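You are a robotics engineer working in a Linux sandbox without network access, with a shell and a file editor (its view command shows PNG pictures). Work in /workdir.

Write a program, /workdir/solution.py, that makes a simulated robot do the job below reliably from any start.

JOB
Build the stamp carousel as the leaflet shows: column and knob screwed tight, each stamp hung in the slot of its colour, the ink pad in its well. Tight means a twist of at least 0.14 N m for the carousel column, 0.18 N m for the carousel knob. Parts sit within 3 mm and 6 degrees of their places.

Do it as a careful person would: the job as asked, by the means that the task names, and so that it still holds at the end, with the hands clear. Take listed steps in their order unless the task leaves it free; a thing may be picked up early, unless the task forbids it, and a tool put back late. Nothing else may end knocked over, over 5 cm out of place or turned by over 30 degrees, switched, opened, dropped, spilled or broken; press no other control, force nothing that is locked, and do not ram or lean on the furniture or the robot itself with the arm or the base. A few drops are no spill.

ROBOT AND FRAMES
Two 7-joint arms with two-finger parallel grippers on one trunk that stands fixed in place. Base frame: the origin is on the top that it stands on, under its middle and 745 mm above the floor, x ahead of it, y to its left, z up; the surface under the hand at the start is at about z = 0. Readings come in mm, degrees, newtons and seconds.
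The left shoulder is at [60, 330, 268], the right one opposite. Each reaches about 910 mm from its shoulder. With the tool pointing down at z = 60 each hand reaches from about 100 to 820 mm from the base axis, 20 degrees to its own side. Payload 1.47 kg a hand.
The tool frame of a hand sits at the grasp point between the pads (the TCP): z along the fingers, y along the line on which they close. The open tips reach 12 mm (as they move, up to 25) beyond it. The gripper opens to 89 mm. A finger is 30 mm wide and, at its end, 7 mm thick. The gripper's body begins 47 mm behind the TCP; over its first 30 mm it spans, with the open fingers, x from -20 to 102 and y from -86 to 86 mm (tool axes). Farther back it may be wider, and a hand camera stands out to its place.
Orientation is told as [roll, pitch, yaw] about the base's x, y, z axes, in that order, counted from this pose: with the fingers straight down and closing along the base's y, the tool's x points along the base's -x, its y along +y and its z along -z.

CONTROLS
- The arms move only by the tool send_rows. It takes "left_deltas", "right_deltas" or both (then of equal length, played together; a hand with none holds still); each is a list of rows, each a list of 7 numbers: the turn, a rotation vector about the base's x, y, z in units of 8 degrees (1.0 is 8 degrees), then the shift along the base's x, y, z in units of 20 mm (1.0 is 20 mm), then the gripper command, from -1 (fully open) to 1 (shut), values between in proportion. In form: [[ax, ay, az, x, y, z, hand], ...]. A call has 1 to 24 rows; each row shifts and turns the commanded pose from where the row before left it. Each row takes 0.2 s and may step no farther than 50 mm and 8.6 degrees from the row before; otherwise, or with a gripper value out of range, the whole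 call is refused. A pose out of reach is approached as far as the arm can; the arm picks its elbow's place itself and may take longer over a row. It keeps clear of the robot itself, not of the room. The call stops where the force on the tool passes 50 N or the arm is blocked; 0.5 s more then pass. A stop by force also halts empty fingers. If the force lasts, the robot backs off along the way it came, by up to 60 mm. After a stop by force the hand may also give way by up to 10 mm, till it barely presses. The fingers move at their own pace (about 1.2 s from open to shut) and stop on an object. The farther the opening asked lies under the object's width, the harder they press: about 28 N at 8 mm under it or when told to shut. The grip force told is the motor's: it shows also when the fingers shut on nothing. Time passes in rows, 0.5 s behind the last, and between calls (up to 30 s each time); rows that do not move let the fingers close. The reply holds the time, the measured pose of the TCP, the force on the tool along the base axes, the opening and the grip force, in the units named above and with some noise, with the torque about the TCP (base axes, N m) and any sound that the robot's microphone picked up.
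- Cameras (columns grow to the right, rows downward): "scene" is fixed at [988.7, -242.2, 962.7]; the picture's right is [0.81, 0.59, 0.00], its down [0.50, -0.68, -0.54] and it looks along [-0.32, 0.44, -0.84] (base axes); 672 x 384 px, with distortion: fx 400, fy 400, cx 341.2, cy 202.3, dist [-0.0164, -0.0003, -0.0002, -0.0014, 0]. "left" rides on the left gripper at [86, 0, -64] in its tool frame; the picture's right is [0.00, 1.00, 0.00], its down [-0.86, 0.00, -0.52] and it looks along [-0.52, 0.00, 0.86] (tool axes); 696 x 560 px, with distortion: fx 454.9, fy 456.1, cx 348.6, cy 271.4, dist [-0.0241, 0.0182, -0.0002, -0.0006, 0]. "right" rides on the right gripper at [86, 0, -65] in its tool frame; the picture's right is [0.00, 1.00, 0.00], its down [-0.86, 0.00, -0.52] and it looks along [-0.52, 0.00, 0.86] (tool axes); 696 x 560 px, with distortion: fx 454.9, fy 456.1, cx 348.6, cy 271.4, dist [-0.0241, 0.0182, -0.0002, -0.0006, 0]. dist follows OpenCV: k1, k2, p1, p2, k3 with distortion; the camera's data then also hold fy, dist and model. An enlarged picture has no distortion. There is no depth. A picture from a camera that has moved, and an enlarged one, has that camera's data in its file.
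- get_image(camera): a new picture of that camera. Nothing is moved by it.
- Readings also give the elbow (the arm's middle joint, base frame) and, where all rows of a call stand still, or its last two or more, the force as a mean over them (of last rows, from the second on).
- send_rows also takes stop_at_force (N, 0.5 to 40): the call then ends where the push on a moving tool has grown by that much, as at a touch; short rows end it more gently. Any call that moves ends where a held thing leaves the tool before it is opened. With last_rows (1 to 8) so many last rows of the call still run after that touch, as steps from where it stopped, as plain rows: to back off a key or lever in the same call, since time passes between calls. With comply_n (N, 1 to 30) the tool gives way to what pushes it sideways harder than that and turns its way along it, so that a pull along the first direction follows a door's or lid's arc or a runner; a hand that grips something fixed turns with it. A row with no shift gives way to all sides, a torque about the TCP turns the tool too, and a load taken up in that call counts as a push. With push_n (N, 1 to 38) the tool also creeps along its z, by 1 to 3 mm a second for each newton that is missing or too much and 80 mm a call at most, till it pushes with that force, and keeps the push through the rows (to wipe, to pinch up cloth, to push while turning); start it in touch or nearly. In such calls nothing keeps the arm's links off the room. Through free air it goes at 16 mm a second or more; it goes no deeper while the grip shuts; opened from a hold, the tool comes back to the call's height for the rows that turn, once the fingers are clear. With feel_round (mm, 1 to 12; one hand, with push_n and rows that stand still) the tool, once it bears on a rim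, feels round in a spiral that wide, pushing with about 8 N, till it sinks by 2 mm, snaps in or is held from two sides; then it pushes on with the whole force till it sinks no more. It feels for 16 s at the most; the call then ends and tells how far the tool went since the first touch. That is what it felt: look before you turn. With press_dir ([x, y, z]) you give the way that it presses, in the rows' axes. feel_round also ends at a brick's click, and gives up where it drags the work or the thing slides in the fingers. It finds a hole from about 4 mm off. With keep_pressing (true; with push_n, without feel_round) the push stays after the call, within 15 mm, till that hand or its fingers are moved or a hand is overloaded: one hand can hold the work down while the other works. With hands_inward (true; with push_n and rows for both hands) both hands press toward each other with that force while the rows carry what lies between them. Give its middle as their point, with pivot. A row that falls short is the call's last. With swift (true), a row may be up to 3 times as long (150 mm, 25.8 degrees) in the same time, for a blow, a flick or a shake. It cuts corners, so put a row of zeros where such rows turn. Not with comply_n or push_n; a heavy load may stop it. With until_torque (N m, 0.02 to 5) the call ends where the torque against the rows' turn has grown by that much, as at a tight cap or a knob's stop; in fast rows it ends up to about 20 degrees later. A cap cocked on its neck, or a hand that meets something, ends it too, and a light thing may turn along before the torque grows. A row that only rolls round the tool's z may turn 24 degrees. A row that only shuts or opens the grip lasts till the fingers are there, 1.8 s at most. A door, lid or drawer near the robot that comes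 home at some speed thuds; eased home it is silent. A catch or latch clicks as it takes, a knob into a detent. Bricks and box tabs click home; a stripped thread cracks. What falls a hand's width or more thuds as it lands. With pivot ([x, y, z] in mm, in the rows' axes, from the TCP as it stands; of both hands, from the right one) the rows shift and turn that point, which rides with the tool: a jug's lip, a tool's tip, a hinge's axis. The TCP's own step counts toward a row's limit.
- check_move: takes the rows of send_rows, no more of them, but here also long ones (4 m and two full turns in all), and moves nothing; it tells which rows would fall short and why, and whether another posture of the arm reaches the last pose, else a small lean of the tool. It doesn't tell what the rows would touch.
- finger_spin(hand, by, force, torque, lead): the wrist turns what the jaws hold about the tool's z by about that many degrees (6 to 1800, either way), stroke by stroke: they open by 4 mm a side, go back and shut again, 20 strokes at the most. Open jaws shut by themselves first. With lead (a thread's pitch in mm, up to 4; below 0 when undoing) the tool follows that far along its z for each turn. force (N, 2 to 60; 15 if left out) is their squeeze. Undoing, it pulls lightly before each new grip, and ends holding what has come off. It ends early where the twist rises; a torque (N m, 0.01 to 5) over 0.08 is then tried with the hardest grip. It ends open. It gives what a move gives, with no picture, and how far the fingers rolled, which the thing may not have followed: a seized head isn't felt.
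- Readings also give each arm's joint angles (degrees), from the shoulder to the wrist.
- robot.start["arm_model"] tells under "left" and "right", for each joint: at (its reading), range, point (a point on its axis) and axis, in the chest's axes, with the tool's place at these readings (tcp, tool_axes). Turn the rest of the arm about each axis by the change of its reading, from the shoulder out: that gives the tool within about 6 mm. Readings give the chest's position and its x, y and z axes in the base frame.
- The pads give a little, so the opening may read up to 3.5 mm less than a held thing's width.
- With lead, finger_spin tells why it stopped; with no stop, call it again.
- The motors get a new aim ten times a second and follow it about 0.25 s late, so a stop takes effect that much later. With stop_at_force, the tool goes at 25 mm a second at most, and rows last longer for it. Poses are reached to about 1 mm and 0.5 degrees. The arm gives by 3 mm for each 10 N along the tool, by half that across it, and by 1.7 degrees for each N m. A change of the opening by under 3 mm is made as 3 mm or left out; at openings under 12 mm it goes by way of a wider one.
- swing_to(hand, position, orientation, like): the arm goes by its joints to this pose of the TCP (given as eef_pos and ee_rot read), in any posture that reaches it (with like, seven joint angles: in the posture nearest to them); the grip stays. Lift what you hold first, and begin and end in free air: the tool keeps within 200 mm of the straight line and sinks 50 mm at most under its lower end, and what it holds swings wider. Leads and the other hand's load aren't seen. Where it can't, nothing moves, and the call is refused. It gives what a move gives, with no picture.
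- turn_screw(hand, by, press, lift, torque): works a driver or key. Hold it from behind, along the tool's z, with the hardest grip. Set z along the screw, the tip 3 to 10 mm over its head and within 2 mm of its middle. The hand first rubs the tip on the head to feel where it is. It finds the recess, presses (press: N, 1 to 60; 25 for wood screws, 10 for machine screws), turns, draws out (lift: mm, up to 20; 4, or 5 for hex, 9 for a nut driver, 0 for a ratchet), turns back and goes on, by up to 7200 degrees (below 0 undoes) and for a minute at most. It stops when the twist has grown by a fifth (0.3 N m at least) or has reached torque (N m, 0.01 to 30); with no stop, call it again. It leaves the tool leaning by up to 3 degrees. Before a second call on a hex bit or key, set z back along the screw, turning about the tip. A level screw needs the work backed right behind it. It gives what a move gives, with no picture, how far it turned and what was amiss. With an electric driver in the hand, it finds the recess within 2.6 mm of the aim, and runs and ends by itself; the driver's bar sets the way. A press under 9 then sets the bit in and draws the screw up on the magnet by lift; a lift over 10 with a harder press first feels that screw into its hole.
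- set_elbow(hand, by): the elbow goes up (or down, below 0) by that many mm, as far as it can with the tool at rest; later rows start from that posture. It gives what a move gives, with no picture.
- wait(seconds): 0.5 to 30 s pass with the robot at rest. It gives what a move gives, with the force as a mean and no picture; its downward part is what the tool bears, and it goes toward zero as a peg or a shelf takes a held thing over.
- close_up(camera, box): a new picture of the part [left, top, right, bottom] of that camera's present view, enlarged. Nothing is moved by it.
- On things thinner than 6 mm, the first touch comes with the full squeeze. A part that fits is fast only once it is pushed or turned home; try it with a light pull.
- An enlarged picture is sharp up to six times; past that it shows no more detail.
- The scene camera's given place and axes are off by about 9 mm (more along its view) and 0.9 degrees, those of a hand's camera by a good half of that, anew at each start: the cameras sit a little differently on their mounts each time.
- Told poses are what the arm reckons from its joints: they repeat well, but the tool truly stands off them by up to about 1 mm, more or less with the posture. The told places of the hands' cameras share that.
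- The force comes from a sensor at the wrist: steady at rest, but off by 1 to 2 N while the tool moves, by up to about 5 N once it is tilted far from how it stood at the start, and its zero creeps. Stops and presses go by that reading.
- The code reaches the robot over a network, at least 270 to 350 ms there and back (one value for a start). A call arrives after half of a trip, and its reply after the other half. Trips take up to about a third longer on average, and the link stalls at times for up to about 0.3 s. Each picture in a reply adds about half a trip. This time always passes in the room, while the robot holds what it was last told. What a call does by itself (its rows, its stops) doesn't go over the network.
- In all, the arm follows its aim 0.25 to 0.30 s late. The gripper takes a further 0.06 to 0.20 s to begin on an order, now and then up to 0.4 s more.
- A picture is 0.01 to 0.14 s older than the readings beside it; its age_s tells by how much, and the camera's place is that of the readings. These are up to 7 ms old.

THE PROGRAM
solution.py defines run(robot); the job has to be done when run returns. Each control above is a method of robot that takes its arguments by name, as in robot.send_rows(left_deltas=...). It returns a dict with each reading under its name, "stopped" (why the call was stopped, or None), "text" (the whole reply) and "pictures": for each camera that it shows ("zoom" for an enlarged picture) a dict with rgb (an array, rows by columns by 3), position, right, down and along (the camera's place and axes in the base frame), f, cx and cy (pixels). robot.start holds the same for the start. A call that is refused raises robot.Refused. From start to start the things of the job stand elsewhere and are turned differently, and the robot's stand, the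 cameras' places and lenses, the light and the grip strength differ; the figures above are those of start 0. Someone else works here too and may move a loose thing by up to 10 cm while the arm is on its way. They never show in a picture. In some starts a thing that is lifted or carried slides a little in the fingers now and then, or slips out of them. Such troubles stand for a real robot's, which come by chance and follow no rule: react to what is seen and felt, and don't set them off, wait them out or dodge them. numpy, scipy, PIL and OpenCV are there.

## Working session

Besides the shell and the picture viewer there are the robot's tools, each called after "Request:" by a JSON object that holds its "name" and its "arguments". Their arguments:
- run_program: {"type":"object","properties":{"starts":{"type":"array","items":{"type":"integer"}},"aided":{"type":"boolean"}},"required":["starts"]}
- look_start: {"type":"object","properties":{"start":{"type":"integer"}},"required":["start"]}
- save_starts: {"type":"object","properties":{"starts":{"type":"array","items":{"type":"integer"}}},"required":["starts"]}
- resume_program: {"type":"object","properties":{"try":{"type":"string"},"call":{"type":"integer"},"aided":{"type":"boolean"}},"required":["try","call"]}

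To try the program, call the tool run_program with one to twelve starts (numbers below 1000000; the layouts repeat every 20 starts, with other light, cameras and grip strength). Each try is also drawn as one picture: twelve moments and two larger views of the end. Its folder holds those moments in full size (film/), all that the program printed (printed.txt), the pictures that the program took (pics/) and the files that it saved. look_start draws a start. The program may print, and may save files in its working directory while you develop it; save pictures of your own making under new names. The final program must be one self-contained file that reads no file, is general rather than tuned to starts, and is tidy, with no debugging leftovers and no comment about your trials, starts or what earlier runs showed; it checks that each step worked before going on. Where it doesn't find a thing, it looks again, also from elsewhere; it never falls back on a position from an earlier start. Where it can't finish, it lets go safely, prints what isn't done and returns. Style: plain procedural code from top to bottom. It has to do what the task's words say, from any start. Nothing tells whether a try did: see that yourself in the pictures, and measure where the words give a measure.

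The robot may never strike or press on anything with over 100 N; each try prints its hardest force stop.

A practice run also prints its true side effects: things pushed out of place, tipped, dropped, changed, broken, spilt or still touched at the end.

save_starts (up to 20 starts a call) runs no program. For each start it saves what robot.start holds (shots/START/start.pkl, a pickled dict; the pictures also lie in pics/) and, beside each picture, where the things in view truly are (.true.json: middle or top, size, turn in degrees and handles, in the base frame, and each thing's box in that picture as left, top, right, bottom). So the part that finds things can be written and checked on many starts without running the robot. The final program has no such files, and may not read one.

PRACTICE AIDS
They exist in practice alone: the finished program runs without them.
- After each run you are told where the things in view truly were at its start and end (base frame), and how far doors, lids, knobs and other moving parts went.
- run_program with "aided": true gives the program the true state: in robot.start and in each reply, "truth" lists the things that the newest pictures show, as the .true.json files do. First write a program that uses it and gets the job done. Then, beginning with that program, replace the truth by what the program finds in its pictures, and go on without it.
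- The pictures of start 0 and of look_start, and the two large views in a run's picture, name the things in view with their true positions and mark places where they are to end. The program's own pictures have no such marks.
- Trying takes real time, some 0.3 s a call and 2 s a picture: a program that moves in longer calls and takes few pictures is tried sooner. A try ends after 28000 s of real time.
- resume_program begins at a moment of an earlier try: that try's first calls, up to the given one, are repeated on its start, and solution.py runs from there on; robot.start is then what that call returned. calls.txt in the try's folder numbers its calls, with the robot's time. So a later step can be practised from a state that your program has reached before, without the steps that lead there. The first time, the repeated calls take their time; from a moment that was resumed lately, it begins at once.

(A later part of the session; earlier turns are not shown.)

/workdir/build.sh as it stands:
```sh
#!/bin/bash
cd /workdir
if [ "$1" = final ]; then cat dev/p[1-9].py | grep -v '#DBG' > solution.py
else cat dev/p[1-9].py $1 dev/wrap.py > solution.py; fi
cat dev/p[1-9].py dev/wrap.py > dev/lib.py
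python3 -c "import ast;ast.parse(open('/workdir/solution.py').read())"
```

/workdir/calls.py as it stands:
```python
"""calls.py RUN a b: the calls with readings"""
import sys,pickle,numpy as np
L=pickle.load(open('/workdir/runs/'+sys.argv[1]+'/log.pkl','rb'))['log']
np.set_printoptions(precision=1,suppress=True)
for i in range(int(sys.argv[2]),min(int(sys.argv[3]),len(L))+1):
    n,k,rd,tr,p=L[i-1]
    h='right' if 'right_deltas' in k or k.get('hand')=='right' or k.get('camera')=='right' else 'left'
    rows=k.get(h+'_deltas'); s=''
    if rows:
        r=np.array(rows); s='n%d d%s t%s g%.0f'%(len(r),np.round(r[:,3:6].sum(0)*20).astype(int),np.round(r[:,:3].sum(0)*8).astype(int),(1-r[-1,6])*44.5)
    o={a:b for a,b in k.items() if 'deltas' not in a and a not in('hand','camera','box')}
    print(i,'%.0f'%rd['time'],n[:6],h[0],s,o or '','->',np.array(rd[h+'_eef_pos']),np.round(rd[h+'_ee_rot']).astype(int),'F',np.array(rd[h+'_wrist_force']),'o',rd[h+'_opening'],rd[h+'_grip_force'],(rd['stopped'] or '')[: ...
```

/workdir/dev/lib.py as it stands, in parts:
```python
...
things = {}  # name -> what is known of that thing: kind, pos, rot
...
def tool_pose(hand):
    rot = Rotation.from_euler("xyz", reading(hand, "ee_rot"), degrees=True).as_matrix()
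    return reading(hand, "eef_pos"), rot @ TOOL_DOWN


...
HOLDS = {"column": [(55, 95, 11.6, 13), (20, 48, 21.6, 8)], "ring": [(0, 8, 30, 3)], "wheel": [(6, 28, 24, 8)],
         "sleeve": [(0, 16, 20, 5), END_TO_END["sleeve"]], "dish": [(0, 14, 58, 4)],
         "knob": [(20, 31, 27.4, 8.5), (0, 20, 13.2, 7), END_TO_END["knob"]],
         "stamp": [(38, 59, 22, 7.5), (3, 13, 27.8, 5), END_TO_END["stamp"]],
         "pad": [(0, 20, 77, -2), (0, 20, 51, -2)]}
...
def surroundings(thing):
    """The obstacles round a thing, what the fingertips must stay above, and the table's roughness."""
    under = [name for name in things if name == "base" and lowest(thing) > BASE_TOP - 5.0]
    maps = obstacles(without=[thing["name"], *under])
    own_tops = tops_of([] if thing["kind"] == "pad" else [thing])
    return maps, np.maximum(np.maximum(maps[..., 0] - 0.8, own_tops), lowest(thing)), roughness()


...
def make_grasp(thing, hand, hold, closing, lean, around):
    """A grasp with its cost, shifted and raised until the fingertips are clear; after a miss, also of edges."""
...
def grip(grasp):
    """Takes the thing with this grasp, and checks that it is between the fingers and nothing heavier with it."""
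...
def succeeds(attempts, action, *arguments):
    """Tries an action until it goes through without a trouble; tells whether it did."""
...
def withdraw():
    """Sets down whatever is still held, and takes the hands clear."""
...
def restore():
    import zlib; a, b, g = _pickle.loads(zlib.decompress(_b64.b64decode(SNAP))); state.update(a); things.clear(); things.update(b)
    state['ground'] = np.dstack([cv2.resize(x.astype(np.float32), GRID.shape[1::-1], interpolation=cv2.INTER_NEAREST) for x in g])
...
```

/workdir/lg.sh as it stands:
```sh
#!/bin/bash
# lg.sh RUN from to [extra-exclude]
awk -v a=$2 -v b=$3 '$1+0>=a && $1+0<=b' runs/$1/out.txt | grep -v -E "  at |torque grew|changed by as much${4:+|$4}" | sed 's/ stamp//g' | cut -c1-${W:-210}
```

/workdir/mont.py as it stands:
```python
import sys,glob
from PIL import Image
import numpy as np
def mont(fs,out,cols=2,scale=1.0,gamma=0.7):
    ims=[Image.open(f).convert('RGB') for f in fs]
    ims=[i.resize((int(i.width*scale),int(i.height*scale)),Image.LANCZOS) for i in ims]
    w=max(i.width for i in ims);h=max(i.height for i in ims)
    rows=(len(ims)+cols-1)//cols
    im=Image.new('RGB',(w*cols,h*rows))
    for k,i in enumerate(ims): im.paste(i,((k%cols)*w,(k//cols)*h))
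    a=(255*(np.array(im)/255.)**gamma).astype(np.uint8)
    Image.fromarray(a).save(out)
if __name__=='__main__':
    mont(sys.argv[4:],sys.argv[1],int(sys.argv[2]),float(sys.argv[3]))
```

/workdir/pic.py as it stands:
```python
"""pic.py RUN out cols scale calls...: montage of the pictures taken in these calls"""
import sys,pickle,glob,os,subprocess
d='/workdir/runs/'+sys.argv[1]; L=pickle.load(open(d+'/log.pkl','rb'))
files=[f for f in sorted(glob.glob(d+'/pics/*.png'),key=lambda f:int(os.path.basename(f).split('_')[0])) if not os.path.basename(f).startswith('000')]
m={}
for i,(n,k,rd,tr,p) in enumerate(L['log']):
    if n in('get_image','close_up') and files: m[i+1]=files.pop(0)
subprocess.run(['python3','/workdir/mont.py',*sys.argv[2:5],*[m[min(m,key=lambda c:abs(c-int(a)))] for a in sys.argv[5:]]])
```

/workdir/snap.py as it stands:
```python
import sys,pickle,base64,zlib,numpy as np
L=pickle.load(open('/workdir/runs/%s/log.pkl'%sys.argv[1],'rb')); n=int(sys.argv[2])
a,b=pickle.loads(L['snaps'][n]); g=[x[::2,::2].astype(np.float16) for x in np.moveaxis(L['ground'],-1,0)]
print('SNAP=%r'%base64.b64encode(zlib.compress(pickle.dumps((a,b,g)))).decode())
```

```bash
cd /workdir && W=200 ./lg.sh 045_start916 0 60 ' at |not found|score|set_elbow' | head -40; python3 calls.py 045_start916 6 16 | cut -c1-200
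```

```text
6 317 send_r l n14 d[  16   32 -155] t[-6 -9 87] g44  -> [561.   19.7 129. ] [ -2   9 166] F [0.4 0.3 0. ] o 43.6 0.0 
7 317 get_im l   -> [561.   19.7 129. ] [ -2   9 166] F [0.4 0.3 0. ] o 43.6 0.0 
8 317 close_ l   -> [561.   19.7 129. ] [ -2   9 166] F [0.4 0.3 0. ] o 43.6 0.0 
9 320 send_r l n3 d[  6  -1 -44] t[1 0 0] g44  -> [566.8  18.7  84.7] [ -4   8 167] F [ 0.3 -0.2 -0.4] o 43.6 0.1 
10 323 send_r l n12 d[  7   1 -44] t[0 0 0] g44 {'stop_at_force': 5.0} -> [574.   19.7  39.8] [ -4   8 167] F [ 0.8  0.2 -0.1] o 43.6 0.1 
11 325 send_r l n1 d[0 0 0] t[0 0 0] g0  -> [573.9  19.   41.2] [ -4   8 167] F [-0.3 -0.2  2.5] o 0.0 18.3 
12 327 send_r l n1 d[0 0 0] t[0 0 0] g44  -> [573.7  19.8  40.3] [ -4   8 167] F [ 0.6  0.1 -0.3] o 43.9 0.1 
13 329 send_r l n5 d[-13  -3  89] t[0 0 0] g44  -> [559.8  17.6 129.9] [ -4   8 167] F [ 0.3 -0.1 -0.2] o 43.9 0.2 
14 330 send_r l n1 d[0 0 0] t[0 0 0] g52  -> [560.2  17.4 129.5] [ -4   8 167] F [ 0.5  0.  -0.6] o 52.0 0.0 
15 333 send_r l n10 d[  0   0 111] t[0 0 0] g52  -> [559.9  17.2 240. ] [ -4   8 167] F [ 0.3  0.2 -0.7] o 52.0 0.0 
16 340 send_r l n24 d[ -14    9 -114] t[  31   -9 -165] g44  -> [546.2  27.2 124.8] [ -3 -16  -1] F [ 0.4  0.2 -0.1] o 43.9 0.1 
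```

```bash
cd /workdir && cat lg.sh; grep -v -E ' at |not found|score|set_elbow' runs/045_start916/out.txt | cut -c1-210 | head -40; python3 pic.py 045_start916 v/a.png 3 0.7 8 18 26
```

```text
#!/bin/bash
# lg.sh RUN from to [extra-exclude]
awk -v a=$2 -v b=$3 '$1+0>=a && $1+0<=b' runs/$1/out.txt | grep -v -E "  at |torque grew|changed by as much${4:+|$4}" | sed 's/ stamp//g' | cut -c1-${W:-210}
121 302s doubt <ring [580.5 19.9 0.0] t0.0>35 y-0.1> [<ring [581.3 21.8 0.0] t0.0>104 y-0.1> 0.17] E[3.5 -1.1 -14.0] t28 y19.0
123 309s doubt <ring [580.5 19.9 0.0] t0.0>35 y-0.1> [<ring [581.6 18.2 8.0] t0.0>124 y-0.1> 0.26] E[3.5 -1.1 -14.0] t28 y19.0
123 309s found <ring [579.3 20.9 15.2] t28.8>172 y168.8> E[0.4 0.2 0.7] t28 y19.0
123 309s plan ring direct left [0 8 30 3] -20 3.18 [573.9 20.9 40.2] [166.34 [0.7 -9.1 0.0]]
126 317s seen <ring [578.9 20.7 15.0] t28.2>174 y164.3> 1.17 was <ring [579.3 20.9 15.2] t28.8>172 y168.8> E[0.1 -0.1 0.6] t28 y19.0
126 317s found <ring [578.9 20.7 15.0] t28.2>174 y164.3> E[0.1 -0.1 0.6] t28 y19.0
129 325s missed 0.00 0.00
131 329s TROUBLE the fingers did not get hold of the ring
133 333s plan ring direct left [0 8 30 3] 12 5.05 [571.1 22.0 39.4] [-1.03 [-3.0 -16.0 0.0]]
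135 340s doubt <ring [578.9 20.7 15.0] t28.2>174 y164.3> [<ring [589.6 21.6 6.3] t25.0>-174 y167.8> 0.10] E[60.1 20.9 -3.4] t90 y-148.0
135 340s found <ring [513.8 4.0 23.0] t90.0>-59 y31.4> E[-1.1 0.6 1.0] t90 y-148.0
135 340s plan ring relay right [0 8 30 3] -15 4.21 [513.7 4.3 39.2] [-58.63 [-12.8 -7.8 0.0]]
140 359s seen <ring [513.8 4.8 23.0] t90.0>-58 y32.4> 1.13 was <ring [513.8 4.0 23.0] t90.0>-59 y31.4> E[-1.0 1.4 1.0] t90 y-148.0
140 359s found <ring [513.8 4.8 23.0] t90.0>-58 y32.4> E[-1.0 1.4 1.0] t90 y-148.0
143 366s gripped ring 0.00 27.50 27.70
146 370s rest <ring [627.8 -21.2 8.6] t35.1>-20 y-20.1> 15.08 [160.00 [-13.5 -37.6 0.0]]
149 379s held <ring [-4.7 -0.6 15.3] t105.4>-0 y1.0> 0.91 was <ring [-3.5 0.8 15.0] t104.9>-0 y0.8> E[-1.1 0.9 0.6] t35 y51.0
151 384s    >> send_rows stopped in row 10 (right hand): the force on the tool changed by as much as was asked; the commanded pose now lies on the row's line, as far along as the tool got
152 385s    >> send_rows stopped in row 2 (right hand): the force on the tool changed by as much as was asked; the commanded pose now lies on the row's line, as far along as the tool got
152 385s touch 39.00 <ring [626.7 -21.4 21.6] t34.9>-20 y-20.2> [1.0 0.8 0.5]
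158 398s doubt <ring [626.7 -21.4 21.6] t34.9>-20 y-20.2> [<ring [627.5 -17.4 24.7] t29.8>-33 y-20.2> 0.27] E[2.9 -1.2 12.8] t0 y47.0
158 398s found <ring [625.9 -20.3 8.0] t0.0>-93 y0.2> E[-0.1 0.7 -0.0] t0 y47.0
158 398s plan ring direct left [0 8 30 3] 0 2.20 [625.9 -20.3 33.8] [135.00 [0.0 -0.0 0.0]]
161 403s seen <ring [625.9 -20.5 8.0] t0.0>-36 y0.4> 1.14 was <ring [625.9 -20.3 8.0] t0.0>-93 y0.2> E[-0.1 0.5 0.0] t0 y47.0
161 403s found <ring [625.9 -20.5 8.0] t0.0>-36 y0.4> E[-0.1 0.5 0.0] t0 y47.0
164 411s gripped ring 0.00 30.10 27.70
170 421s held <ring [1.1 -0.2 25.8] t179.4>-13 y-45.4> 0.98 was <ring [0.4 0.7 27.2] t179.8>-27 y-45.4> E[-0.1 0.2 -0.0] t0 y76.0
170 421s column <column [610.2 246.8 18.0] t0.1>-55 y-156.0> 0.89 [0.2 0.3 0.0]
170 421s found <base [569.1 228.5 0.0] t0.0>-49 y-156.0> E[0.1 0.5 0.0] t0 y-156.0
173 432s    >> send_rows stopped in row 14 (left hand): the force on the tool changed by as much as was asked; the commanded pose now lies on the row's line, as far along as the tool got
173 432s lowered 7.19 1.19 [0.3 0.0 0.3] E[0.5 -0.2 1.2] t0 y76.0
177 436s in place? <ring [610.3 246.8 69.0] t0.9>-20 y-156.0> 1.00 0.74 1.03 [0.1 0.0 1.0] E[0.3 -0.2 1.0] t0 y76.0
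177 436s found <ring [610.2 246.8 69.0] t0.0>-49 y-156.0> E[0.2 -0.2 1.0] t0 y76.0
177 436s plan wheel direct left [6 28 24 8] 0 2.10 [471.4 -102.2 41.9] [105.00 [0.0 -0.0 0.0]]
180 443s seen <wheel [472.2 -102.1 8.0] t0.0>116 y100.0> 1.12 was <wheel [471.4 -102.2 8.0] t0.0>-157 y100.2> E[0.2 -0.1 0.0] t0 y100.0
180 443s found <wheel [472.2 -102.1 8.0] t0.0>116 y100.0> E[0.2 -0.1 0.0] t0 y100.0
183 451s gripped wheel 0.00 23.90 27.70
188 461s held <wheel [0.7 0.3 33.5] t179.7>-130 y-175.2> 0.75 was <wheel [-0.4 0.1 34.9] t179.8>90 y-175.3> E[1.1 0.8 0.9] t0 y-156.0
191 472s    >> send_rows stopped in row 12 (left hand): the force on the tool changed by as much as was asked; the commanded pose now lies on the row's line, as far along as the tool got
191 472s lowered 7.44 1.44 [0.5 -0.3 0.3] E[0.7 -0.4 1.4] t0 y-156.0
```

```bash
cd /workdir; cat > dev/e46.py <<'E'

def main():
    restore()
    thing = things["ring"]
    grasp = make_grasp(thing, "left", HOLDS["ring"][0], tool_pose("left")[1][:, 1], 0, surroundings(thing))
    print(succeeds(1, lambda: grip(grasp)))
    print(succeeds(4, do_step, "ring"))
    withdraw()
E
(cat dev/e46.py; python3 snap.py 044_start916 125) > dev/_e.py && ./build.sh dev/_e.py
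```

```text
(no output)
```

Request:
{"name": "resume_program", "arguments": {"try": "044_start916", "call": 125, "aided": true}}

```text
start 916: the program ran to its end; ended at 429 s after 52 calls; force stops 0; side effects: none; picture: runs/046_start916/film.png
truly, at the start (base frame, mm): stamp carousel base middle [569.0, 228.0, 16.0], turned -156.0 degrees; bearing ring middle [590.0, 20.0, 21.0], turned 0.0 degrees; red office stamp middle [587.0, 512.0, 38.0], turned -170.0 degrees; orange office stamp middle [747.0, 530.0, 13.0], turned 105.0 degrees; yellow office stamp middle [642.0, 627.0, 38.0], turned -148.0 degrees; green office stamp middle [737.0, 465.0, 13.0], turned -55.0 degrees; teal office stamp middle [658.0, 714.0, 30.0], turned 115.0 degrees; blue office stamp middle [426.0, 517.0, 38.0], turned -112.0 degrees; purple office stamp middle [706.0, 583.0, 30.0], turned -168.0 degrees; pink office stamp middle [750.0, 647.0, 13.0], turned -104.0 degrees; slotted wheel middle [472.0, -103.0, 22.0], turned 100.0 degrees; spacer sleeve middle [475.0, 15.0, 16.0], turned -96.0 degrees; clip dish middle [618.0, -201.0, 12.0], turned 44.0 degrees; blue ink pad tin middle [487.0, 695.0, 15.0], turned 154.0 degrees; carousel column middle [435.0, 20.0, 67.0], turned 0.0 degrees; carousel knob middle [680.0, -57.0, 24.0], turned 173.0 degrees
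truly, at the end (base frame, mm): stamp carousel base middle [569.0, 228.0, 16.0], turned -156.0 degrees; bearing ring middle [610.0, 247.0, 72.0], turned 51.0 degrees; red office stamp middle [587.0, 512.0, 38.0], turned -170.0 degrees; orange office stamp middle [747.0, 530.0, 13.0], turned 105.0 degrees; yellow office stamp middle [642.0, 627.0, 38.0], turned -148.0 degrees; green office stamp middle [737.0, 465.0, 13.0], turned -55.0 degrees; teal office stamp middle [658.0, 714.0, 30.0], turned 115.0 degrees; blue office stamp middle [426.0, 517.0, 38.0], turned -112.0 degrees; purple office stamp middle [706.0, 583.0, 30.0], turned -168.0 degrees; pink office stamp middle [750.0, 647.0, 13.0], turned -104.0 degrees; slotted wheel middle [470.0, -105.0, 22.0], turned 100.0 degrees; spacer sleeve middle [474.0, 13.0, 16.0], turned -96.0 degrees; clip dish middle [616.0, -204.0, 12.0], turned 45.0 degrees; blue ink pad tin middle [487.0, 695.0, 15.0], turned 154.0 degrees; carousel column middle [610.0, 247.0, 78.0], turned 36.0 degrees; carousel knob middle [679.0, -60.0, 24.0], turned 172.0 degrees
the fingers did not get hold of the ring
False
True
```

```bash
cd /workdir && python3 calls.py 046_start916 1 8 | cut -c1-170; grep -v -E ' at |not found|score|>>|found' runs/046_start916/out.txt | cut -c1-170 | head -24
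```

```text
1 314 send_r l n3 d[ -1  -3 -46] t[0 0 0] g44  -> [577.2  20.5  79. ] [  0   0 165] F [ 0.8  0.1 -0.6] o 43.6 0.1 
2 318 send_r l n12 d[  0   0 -45] t[0 0 0] g44 {'stop_at_force': 5.0} -> [576.6  20.5  34.6] [  0   0 165] F [ 0.3  0.2 -0.3] o 43.2 0.1 
3 319 send_r l n1 d[0 0 0] t[0 0 0] g0  -> [577.8  23.2  34.7] [  0   0 165] F [0.1 3.3 1.8] o 30.8 27.9 
4 320 send_r l n1 d[0 0 6] t[0 0 0] g0  -> [575.5  20.3  37.4] [ -1   0 165] F [ 0.2 -0.3 -5.7] o 30.8 27.8 
5 322 send_r l n3 d[ 0  0 -6] t[0 0 0] g0  -> [577.   20.5  34.9] [  0   0 165] F [-1.1  0.7 -1.2] o 30.8 27.9 
6 323 send_r l n1 d[0 0 0] t[0 0 0] g44  -> [577.   20.5  34.9] [  0   0 165] F [ 0.3  0.2 -0.3] o 43.6 0.1 
7 325 send_r l n5 d[ 0  0 90] t[0 0 0] g44  -> [576.3  21.1 123.9] [  0   0 165] F [ 0.3  0.  -0.2] o 43.6 0.1 
8 326 send_r l n1 d[0 0 0] t[0 0 0] g52  -> [576.6  20.9 124.2] [  0   0 165] F [ 0.5 -0.1 -0.5] o 51.7 0.2 
128 319s gripped ring 0.00 30.80 27.90
130 322s missed 0.00 30.80
132 325s TROUBLE the fingers did not get hold of the ring
134 329s plan ring direct left [0 8 30 3] 0 2.25 [570.8 17.5 33.8] [-150.00 [0.0 -0.0 0.0]]
136 332s doubt <ring [576.8 21.0 8.0] t0.0>-121 y-0.2> [<ring [581.1 25.9 17.3] t0.0>-12 y-0.1> 0.04] E[60.8 24.0 -10.0] t90 y-148.0
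136 332s plan ring relay right [0 8 30 3] -35 5.03 [511.3 5.9 38.2] [-59.18 [-30.1 -17.9 0.0]]
140 347s seen <ring [516.1 -4.2 23.0] t90.0>122 y32.3> 1.03 was <ring [518.3 -5.8 23.0] t90.0>121 y30.9> E[-2.0 2.2 1.0] t90 y-148.0
143 356s gripped ring 0.00 27.50 27.60
146 360s rest <ring [628.5 -20.7 7.5] t30.0>-40 y-39.9> 54.00 [140.00 [-15.8 -19.2 0.0]]
150 370s held <ring [-1.5 -0.6 20.9] t126.8>-0 y0.6> 0.96 was <ring [-1.7 -0.5 17.9] t125.1>-0 y0.1> E[-0.2 1.8 -0.3] t31 y31.0
152 375s touch 35.00 <ring [628.4 -20.4 16.6] t30.1>-40 y-40.3> [0.3 0.4 0.4]
158 387s doubt <ring [628.4 -20.4 16.6] t30.1>-40 y-40.3> [<ring [625.9 -16.0 16.8] t36.3>-47 y-36.0> 0.30] E[3.0 -1.7 8.0] t0 y28.0
158 387s plan ring direct left [0 8 30 3] 0 2.24 [626.5 -20.1 33.8] [135.00 [0.0 -0.0 0.0]]
161 393s seen <ring [626.6 -19.9 8.0] t0.0>-40 y0.2> 1.14 was <ring [626.5 -20.1 8.0] t0.0>-99 y0.1> E[-0.4 0.1 0.0] t0 y28.0
164 400s gripped ring 0.00 27.50 28.30
169 409s held <ring [1.2 -0.2 25.7] t179.8>-76 y-45.1> 0.98 was <ring [0.0 -0.2 26.4] t179.7>-135 y-45.1> E[0.1 -0.5 0.7] t0 y51.0
169 409s column <column [610.4 246.8 18.0] t0.1>-86 y-156.0> 0.89 [0.4 0.2 0.0]
172 420s lowered 6.97 0.97 [0.1 -0.3 0.3] E[0.6 -0.3 1.0] t0 y51.0
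176 424s in place? <ring [610.2 246.8 68.9] t0.9>-20 y-156.1> 1.00 0.74 0.88 [-0.2 0.1 0.9] E[0.2 -0.2 0.9] t0 y51.0
177 429s real 139.36 cpu 10.64
```

```bash
cd /workdir && for r in 914 901; do n=$(grep 'not seen in its place' runs/044_start$r/out.txt | head -1 | cut -d' ' -f1); W=190 ./lg.sh 044_start$r $((n-28)) $((n+26)) 'found|set_elbow|score'; echo; done; for r in 914 917 907; do n=$(grep 'did not get hold' runs/044_start$r/out.txt | head -1 | cut -d' ' -f1); W=190 ./lg.sh 044_start$r $((n-9)) $((n+11)) 'found|set_elbow|score'; echo; done
```

```text
498 1097s plan orange direct left [38 59 22 7.50] 0 0.00 [626.1 463.7 74.2] [-165.00 [0.1 -0.5 0.0]]
501 1103s seen <orange [627.2 462.7 8.0] t0.0>17 y-60.8> 1.12 was <orange [626.7 463.8 8.3] t0.5>-172 y-60.8> 
504 1111s gripped orange 0.00 21.90 28.20
508 1118s held <orange [1.3 0.5 65.7] t179.7>114 y75.9> 0.85 was <orange [0.7 0.3 66.6] t179.9>45 y75.9> 
508 1118s wheel <wheel [507.0 259.2 76.0] t0.2>-177 y1.6> 0.29 
511 1129s slid 0.00 0.95 0.34 
512 1130s slid 0.00 -0.44 0.41 
513 1131s slid 0.00 -1.84 1.34 
515 1134s hung <orange [551.4 219.7 43.1] t0.4>-40 y-117.3> <orange [550.3 220.6 43.0] t0.0>0 y-41.5> [0.9 -0.3 1.7]
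519 1138s in place? <orange [553.0 221.3 43.6] t0.2>-44 y-41.5> 0.92 0.83 2.87 [2.7 0.6 0.6] 
521 1141s in place? <orange [553.0 221.4 43.6] t0.2>41 y-41.6> 0.97 0.80 2.85 [2.7 0.8 0.6] 
523 1146s in place? <orange [553.3 220.9 43.5] t0.7>84 y-41.8> 1.00 0.78 3.05 [3.0 0.3 0.5] 
526 1154s in place? <orange [552.8 222.4 43.6] t1.1>-87 y-41.4> 0.99 0.91 3.14 [2.5 1.8 0.6] 
526 1154s TROUBLE the orange is not seen in its place
530 1160s slots <wheel [506.3 258.8 76.0] t0.1>76 y6.6> 0.97 0.46 
532 1163s in place? <orange [552.9 221.2 43.5] t0.2>39 y-38.4> 0.97 0.80 1.94 [1.2 -1.5 0.4] 
534 1165s slots <wheel [506.2 258.8 76.0] t0.1>97 y6.5> 0.99 0.44 
536 1167s in place? <purple [448.3 252.5 43.3] t0.2>158 y-173.5> 0.98 0.28 0.53 [-0.3 0.4 0.3] 
536 1167s in place? <red [513.2 200.4 43.4] t0.4>41 y-83.5> 0.97 0.75 0.92 [0.4 -0.8 0.3] 
536 1167s in place? <blue [460.5 295.1 43.1] t0.3>175 y141.5> 0.93 0.47 0.39 [-0.3 0.2 0.2] 
536 1167s in place? <teal [499.4 316.2 42.6] t0.1>-125 y96.5> 0.95 0.43 0.37 [-0.2 -0.2 -0.3] 
536 1167s in place? <green [541.9 303.7 43.2] t0.1>-54 y51.6> 0.98 0.63 0.69 [-0.4 -0.5 0.3] 
536 1167s in place? <yellow [564.1 265.7 44.3] t0.2>73 y6.6> 0.78 0.82 1.32 [0.3 0.3 1.3] 
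536 1167s in place? <pink [470.0 212.6 43.5] t0.3>-19 y-128.5> 0.90 0.65 0.93 [-0.2 -0.8 0.4] 
536 1167s in place? <orange [553.3 221.4 44.1] t0.4>53 y-38.5> 0.90 0.83 2.40 [1.7 -1.4 1.1] 
536 1167s plan pad direct left [0 20 77 -2] 0 4.87 [421.3 527.4 38.2] [-135.11 [0.1 0.4 -0.0]]
539 1172s seen <pad [420.9 527.5 8.0] t0.0>43 y-135.4> 1.01 was <pad [421.1 527.4 9.5] t0.4>-9 y-135.1> 
542 1180s gripped pad 0.00 76.70 27.10
546 1188s held <pad [1.5 0.6 28.9] t179.2>-24 y179.8> 0.91 was <pad [0.2 -0.7 30.1] t179.8>-90 y-180.0> 
547 1188s base <base [550.9 260.8 -0.0] t0.0>44 y3.7> 0.94 [-0.0 -0.7 -0.0]
549 1194s lowered 7.24 1.24 [1.1 -0.1 0.4] 

323 739s seen <purple [590.8 611.5 8.0] t0.0>-135 y-1.8> 1.12 was <purple [591.2 611.8 8.0] t0.0>45 y-1.8> 
326 747s gripped purple 0.00 21.70 28.20
330 754s held <purple [0.8 -0.0 66.6] t179.2>120 y1.6> 0.86 was <purple [0.2 0.1 67.1] t179.9>45 y1.6> 
330 754s wheel <wheel [568.5 281.6 76.0] t0.3>-170 y-112.4> 0.33 
333 762s slid 0.00 -0.49 0.05 
334 763s slid 0.00 -1.02 0.20 
335 764s slid 0.00 -2.17 0.78 
336 766s slid 0.00 -2.19 2.68 
338 769s hung <purple [589.5 334.7 43.4] t0.3>-133 y67.2> <purple [589.8 335.6 43.1] t0.0>0 y68.7> [0.6 0.1 1.1]
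342 773s in place? <purple [586.9 335.6 42.5] t1.8>-36 y68.7> 0.62 0.71 2.94 [-2.9 -0.1 -0.5] 
344 778s in place? <purple [588.6 335.8 41.2] t0.5>-154 y69.4> 0.44 0.67 2.20 [-1.1 0.1 -1.9] 
346 782s in place? <purple [587.1 335.7 41.9] t2.5>-33 y68.7> 0.60 0.69 2.93 [-2.7 0.1 -1.2] 
349 790s in place? <purple [589.2 335.7 42.5] t1.0>144 y68.7> 0.37 0.70 0.80 [-0.6 0.0 -0.6] 
349 790s TROUBLE the purple is not seen in its place
353 797s slots <wheel [568.2 281.4 76.0] t0.1>-12 y-108.8> 0.96 0.50 
355 800s in place? <purple [586.2 335.5 43.8] t0.5>-1 y71.1> 0.99 0.82 1.33 [-0.7 -0.8 0.8] 
355 800s plan green direct left [38 59 22 7.50] 0 0.00 [648.1 546.5 74.0] [-165.00 [-0.0 0.0 0.0]]
358 804s seen <green [648.0 546.6 8.0] t0.0>-126 y0.7> 1.12 was <green [648.1 546.5 8.0] t0.0>34 y0.8> 
361 812s gripped green 0.00 22.00 27.90
365 821s held <green [1.1 0.2 66.1] t179.0>130 y13.9> 0.87 was <green [0.4 -0.4 67.1] t180.0>141 y14.0> 
365 821s wheel <wheel [568.1 281.4 76.0] t0.0>58 y-108.8> 0.30 
368 829s slid 0.00 -0.88 -0.36 
369 830s slid 0.00 -1.82 -0.14 
370 832s slid 0.00 -2.49 2.14 
373 836s hung <green [591.0 228.7 42.5] t0.2>-77 y-81.8> <green [590.6 227.9 42.9] t0.0>0 y-67.3> [-0.1 0.3 2.1]

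188 444s in place? <dish [505.4 258.9 122.3] t0.2>62 y3.9> 0.95 0.85 1.32 [-0.0 -0.2 1.3] 
188 444s plan knob direct left [20 31 27.40 8.50] 12 1.74 [668.1 -45.1 49.5] [150.00 [-6.0 -10.4 0.0]]
191 450s seen <knob [668.9 -48.3 8.0] t0.0>-55 y0.1> 1.18 was <knob [671.0 -46.8 8.0] t0.0>29 y0.2> 
194 457s missed 0.00 True 0.00
196 462s TROUBLE the fingers did not get hold of the knob
198 466s plan knob direct left [20 31 27.40 8.50] 12 2.50 [668.0 -45.0 49.5] [105.00 [-11.6 -3.1 0.0]]
200 469s doubt <knob [668.9 -48.3 8.0] t0.0>-55 y0.1> [<knob [668.9 -48.3 8.0] t0.0>-55 y0.1> -0.00] 
200 469s plan knob relay right [20 31 27.40 8.50] -35 4.24 [556.9 -6.3 30.3] [-9.97 [-6.1 -34.5 0.0]]
205 486s seen <knob [598.7 -13.4 14.2] t70.0>170 y176.1> 1.04 was <knob [598.1 -13.5 15.8] t94.0>170 y-0.8> 
205 486s plan knob relay right [20 31 27.40 8.50] -35 3.99 [558.9 -6.7 38.3] [-9.59 [-5.8 -34.5 0.0]]

471 1031s in place? <blue [493.4 230.1 42.6] t0.5>-49 y164.3> 0.91 0.35 0.59 [0.2 -0.5 -0.0] 
471 1031s in place? <teal [520.9 265.6 42.7] t0.3>-112 y119.3> 0.89 0.57 0.31 [0.2 0.1 -0.2] 
471 1031s in place? <purple [498.4 187.0 42.7] t0.0>141 y-150.7> 0.91 0.46 0.48 [-0.0 0.4 0.2] 
471 1031s in place? <orange [605.9 198.9 44.2] t0.2>-23 y-15.7> 0.59 0.82 1.32 [1.0 -0.4 0.8] 
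471 1031s in place? <red [577.1 163.2 43.8] t0.6>19 y-60.7> 0.91 0.76 1.40 [-0.3 -1.2 0.7] 
471 1031s in place? <green [565.2 271.0 43.3] t0.1>-41 y74.3> 0.92 0.65 0.53 [0.5 0.2 0.1] 
471 1031s in place? <yellow [599.0 243.7 44.5] t0.6>-16 y29.2> 0.93 0.82 1.30 [-0.6 0.4 1.1] 
471 1031s in place? <pink [533.8 158.5 43.0] t0.2>-52 y-105.7> 0.94 0.72 0.85 [0.4 -0.7 0.3] 
471 1031s plan pad direct left [0 20 77 -2] 0 1.19 [408.8 543.3 38.2] [-166.05 [0.2 -0.3 0.0]]
474 1036s seen <pad [408.6 543.3 8.0] t0.0>19 y-166.0> 1.24 was <pad [408.9 543.4 9.5] t0.3>-142 y-166.1> 
477 1044s missed 0.00 True 0.00
479 1048s TROUBLE the fingers did not get hold of the pad
481 1052s plan pad direct left [0 20 77 -2] 0 4.16 [408.6 543.3 36.6] [-165.99 [-0.0 0.0 0.0]]
483 1054s doubt <pad [408.6 543.3 8.0] t0.0>19 y-166.0> [<pad [408.6 545.4 8.0] t0.0>106 y-154.0> 0.03] 
483 1054s plan pad direct left [0 20 77 -2] 0 3.85 [479.1 557.1 36.6] [-165.42 [-0.0 0.0 0.0]]
486 1059s seen <pad [478.8 556.9 8.0] t0.0>24 y-165.4> 1.24 was <pad [479.1 557.1 8.0] t0.0>79 y-165.4> 
489 1068s gripped pad 0.00 77.30 26.50

154 374s in place? <sleeve [565.4 286.8 104.5] t0.7>48 y-131.6> 0.95 0.39 0.58 [-0.2 -0.1 0.5] 
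154 374s plan dish relay right [0 14 58 4] 0 1.96 [643.6 -207.4 29.7] [104.72 [11.0 -0.2 0.0]]
158 386s seen <dish [643.7 -203.3 5.5] t11.0>-89 y-8.7> 0.95 was <dish [643.7 -202.7 5.5] t11.0>-91 y-7.9> 
161 395s missed 0.00 True 2.80
163 399s TROUBLE the fingers did not get hold of the dish
165 403s plan dish relay right [0 14 58 4] 0 2.01 [643.8 -215.0 29.7] [-89.98 [11.0 0.2 -0.0]]
167 414s doubt <dish [643.7 -203.3 5.5] t11.0>-89 y-8.7> [<dish [642.8 -204.8 5.5] t11.0>-69 y-8.4> 0.07] 
167 414s plan dish relay right [0 14 58 4] 0 0.98 [622.6 -219.2 24.7] [-75.00 [-0.0 0.0 0.0]]
171 426s seen <dish [622.8 -219.4 0.0] t0.0>99 y4.1> 0.90 was <dish [622.6 -219.2 0.0] t0.0>72 y2.8> 
174 434s gripped dish 0.00 57.30 24.70
```

```bash
cd /workdir; mkdir -p bak046 && cp dev/p[1-9].py bak046/ && ./build.sh && grep -c "def main" solution.py; rm -rf runs/039_*/pics runs/042_start80[158]/pics
```

```text
0
```

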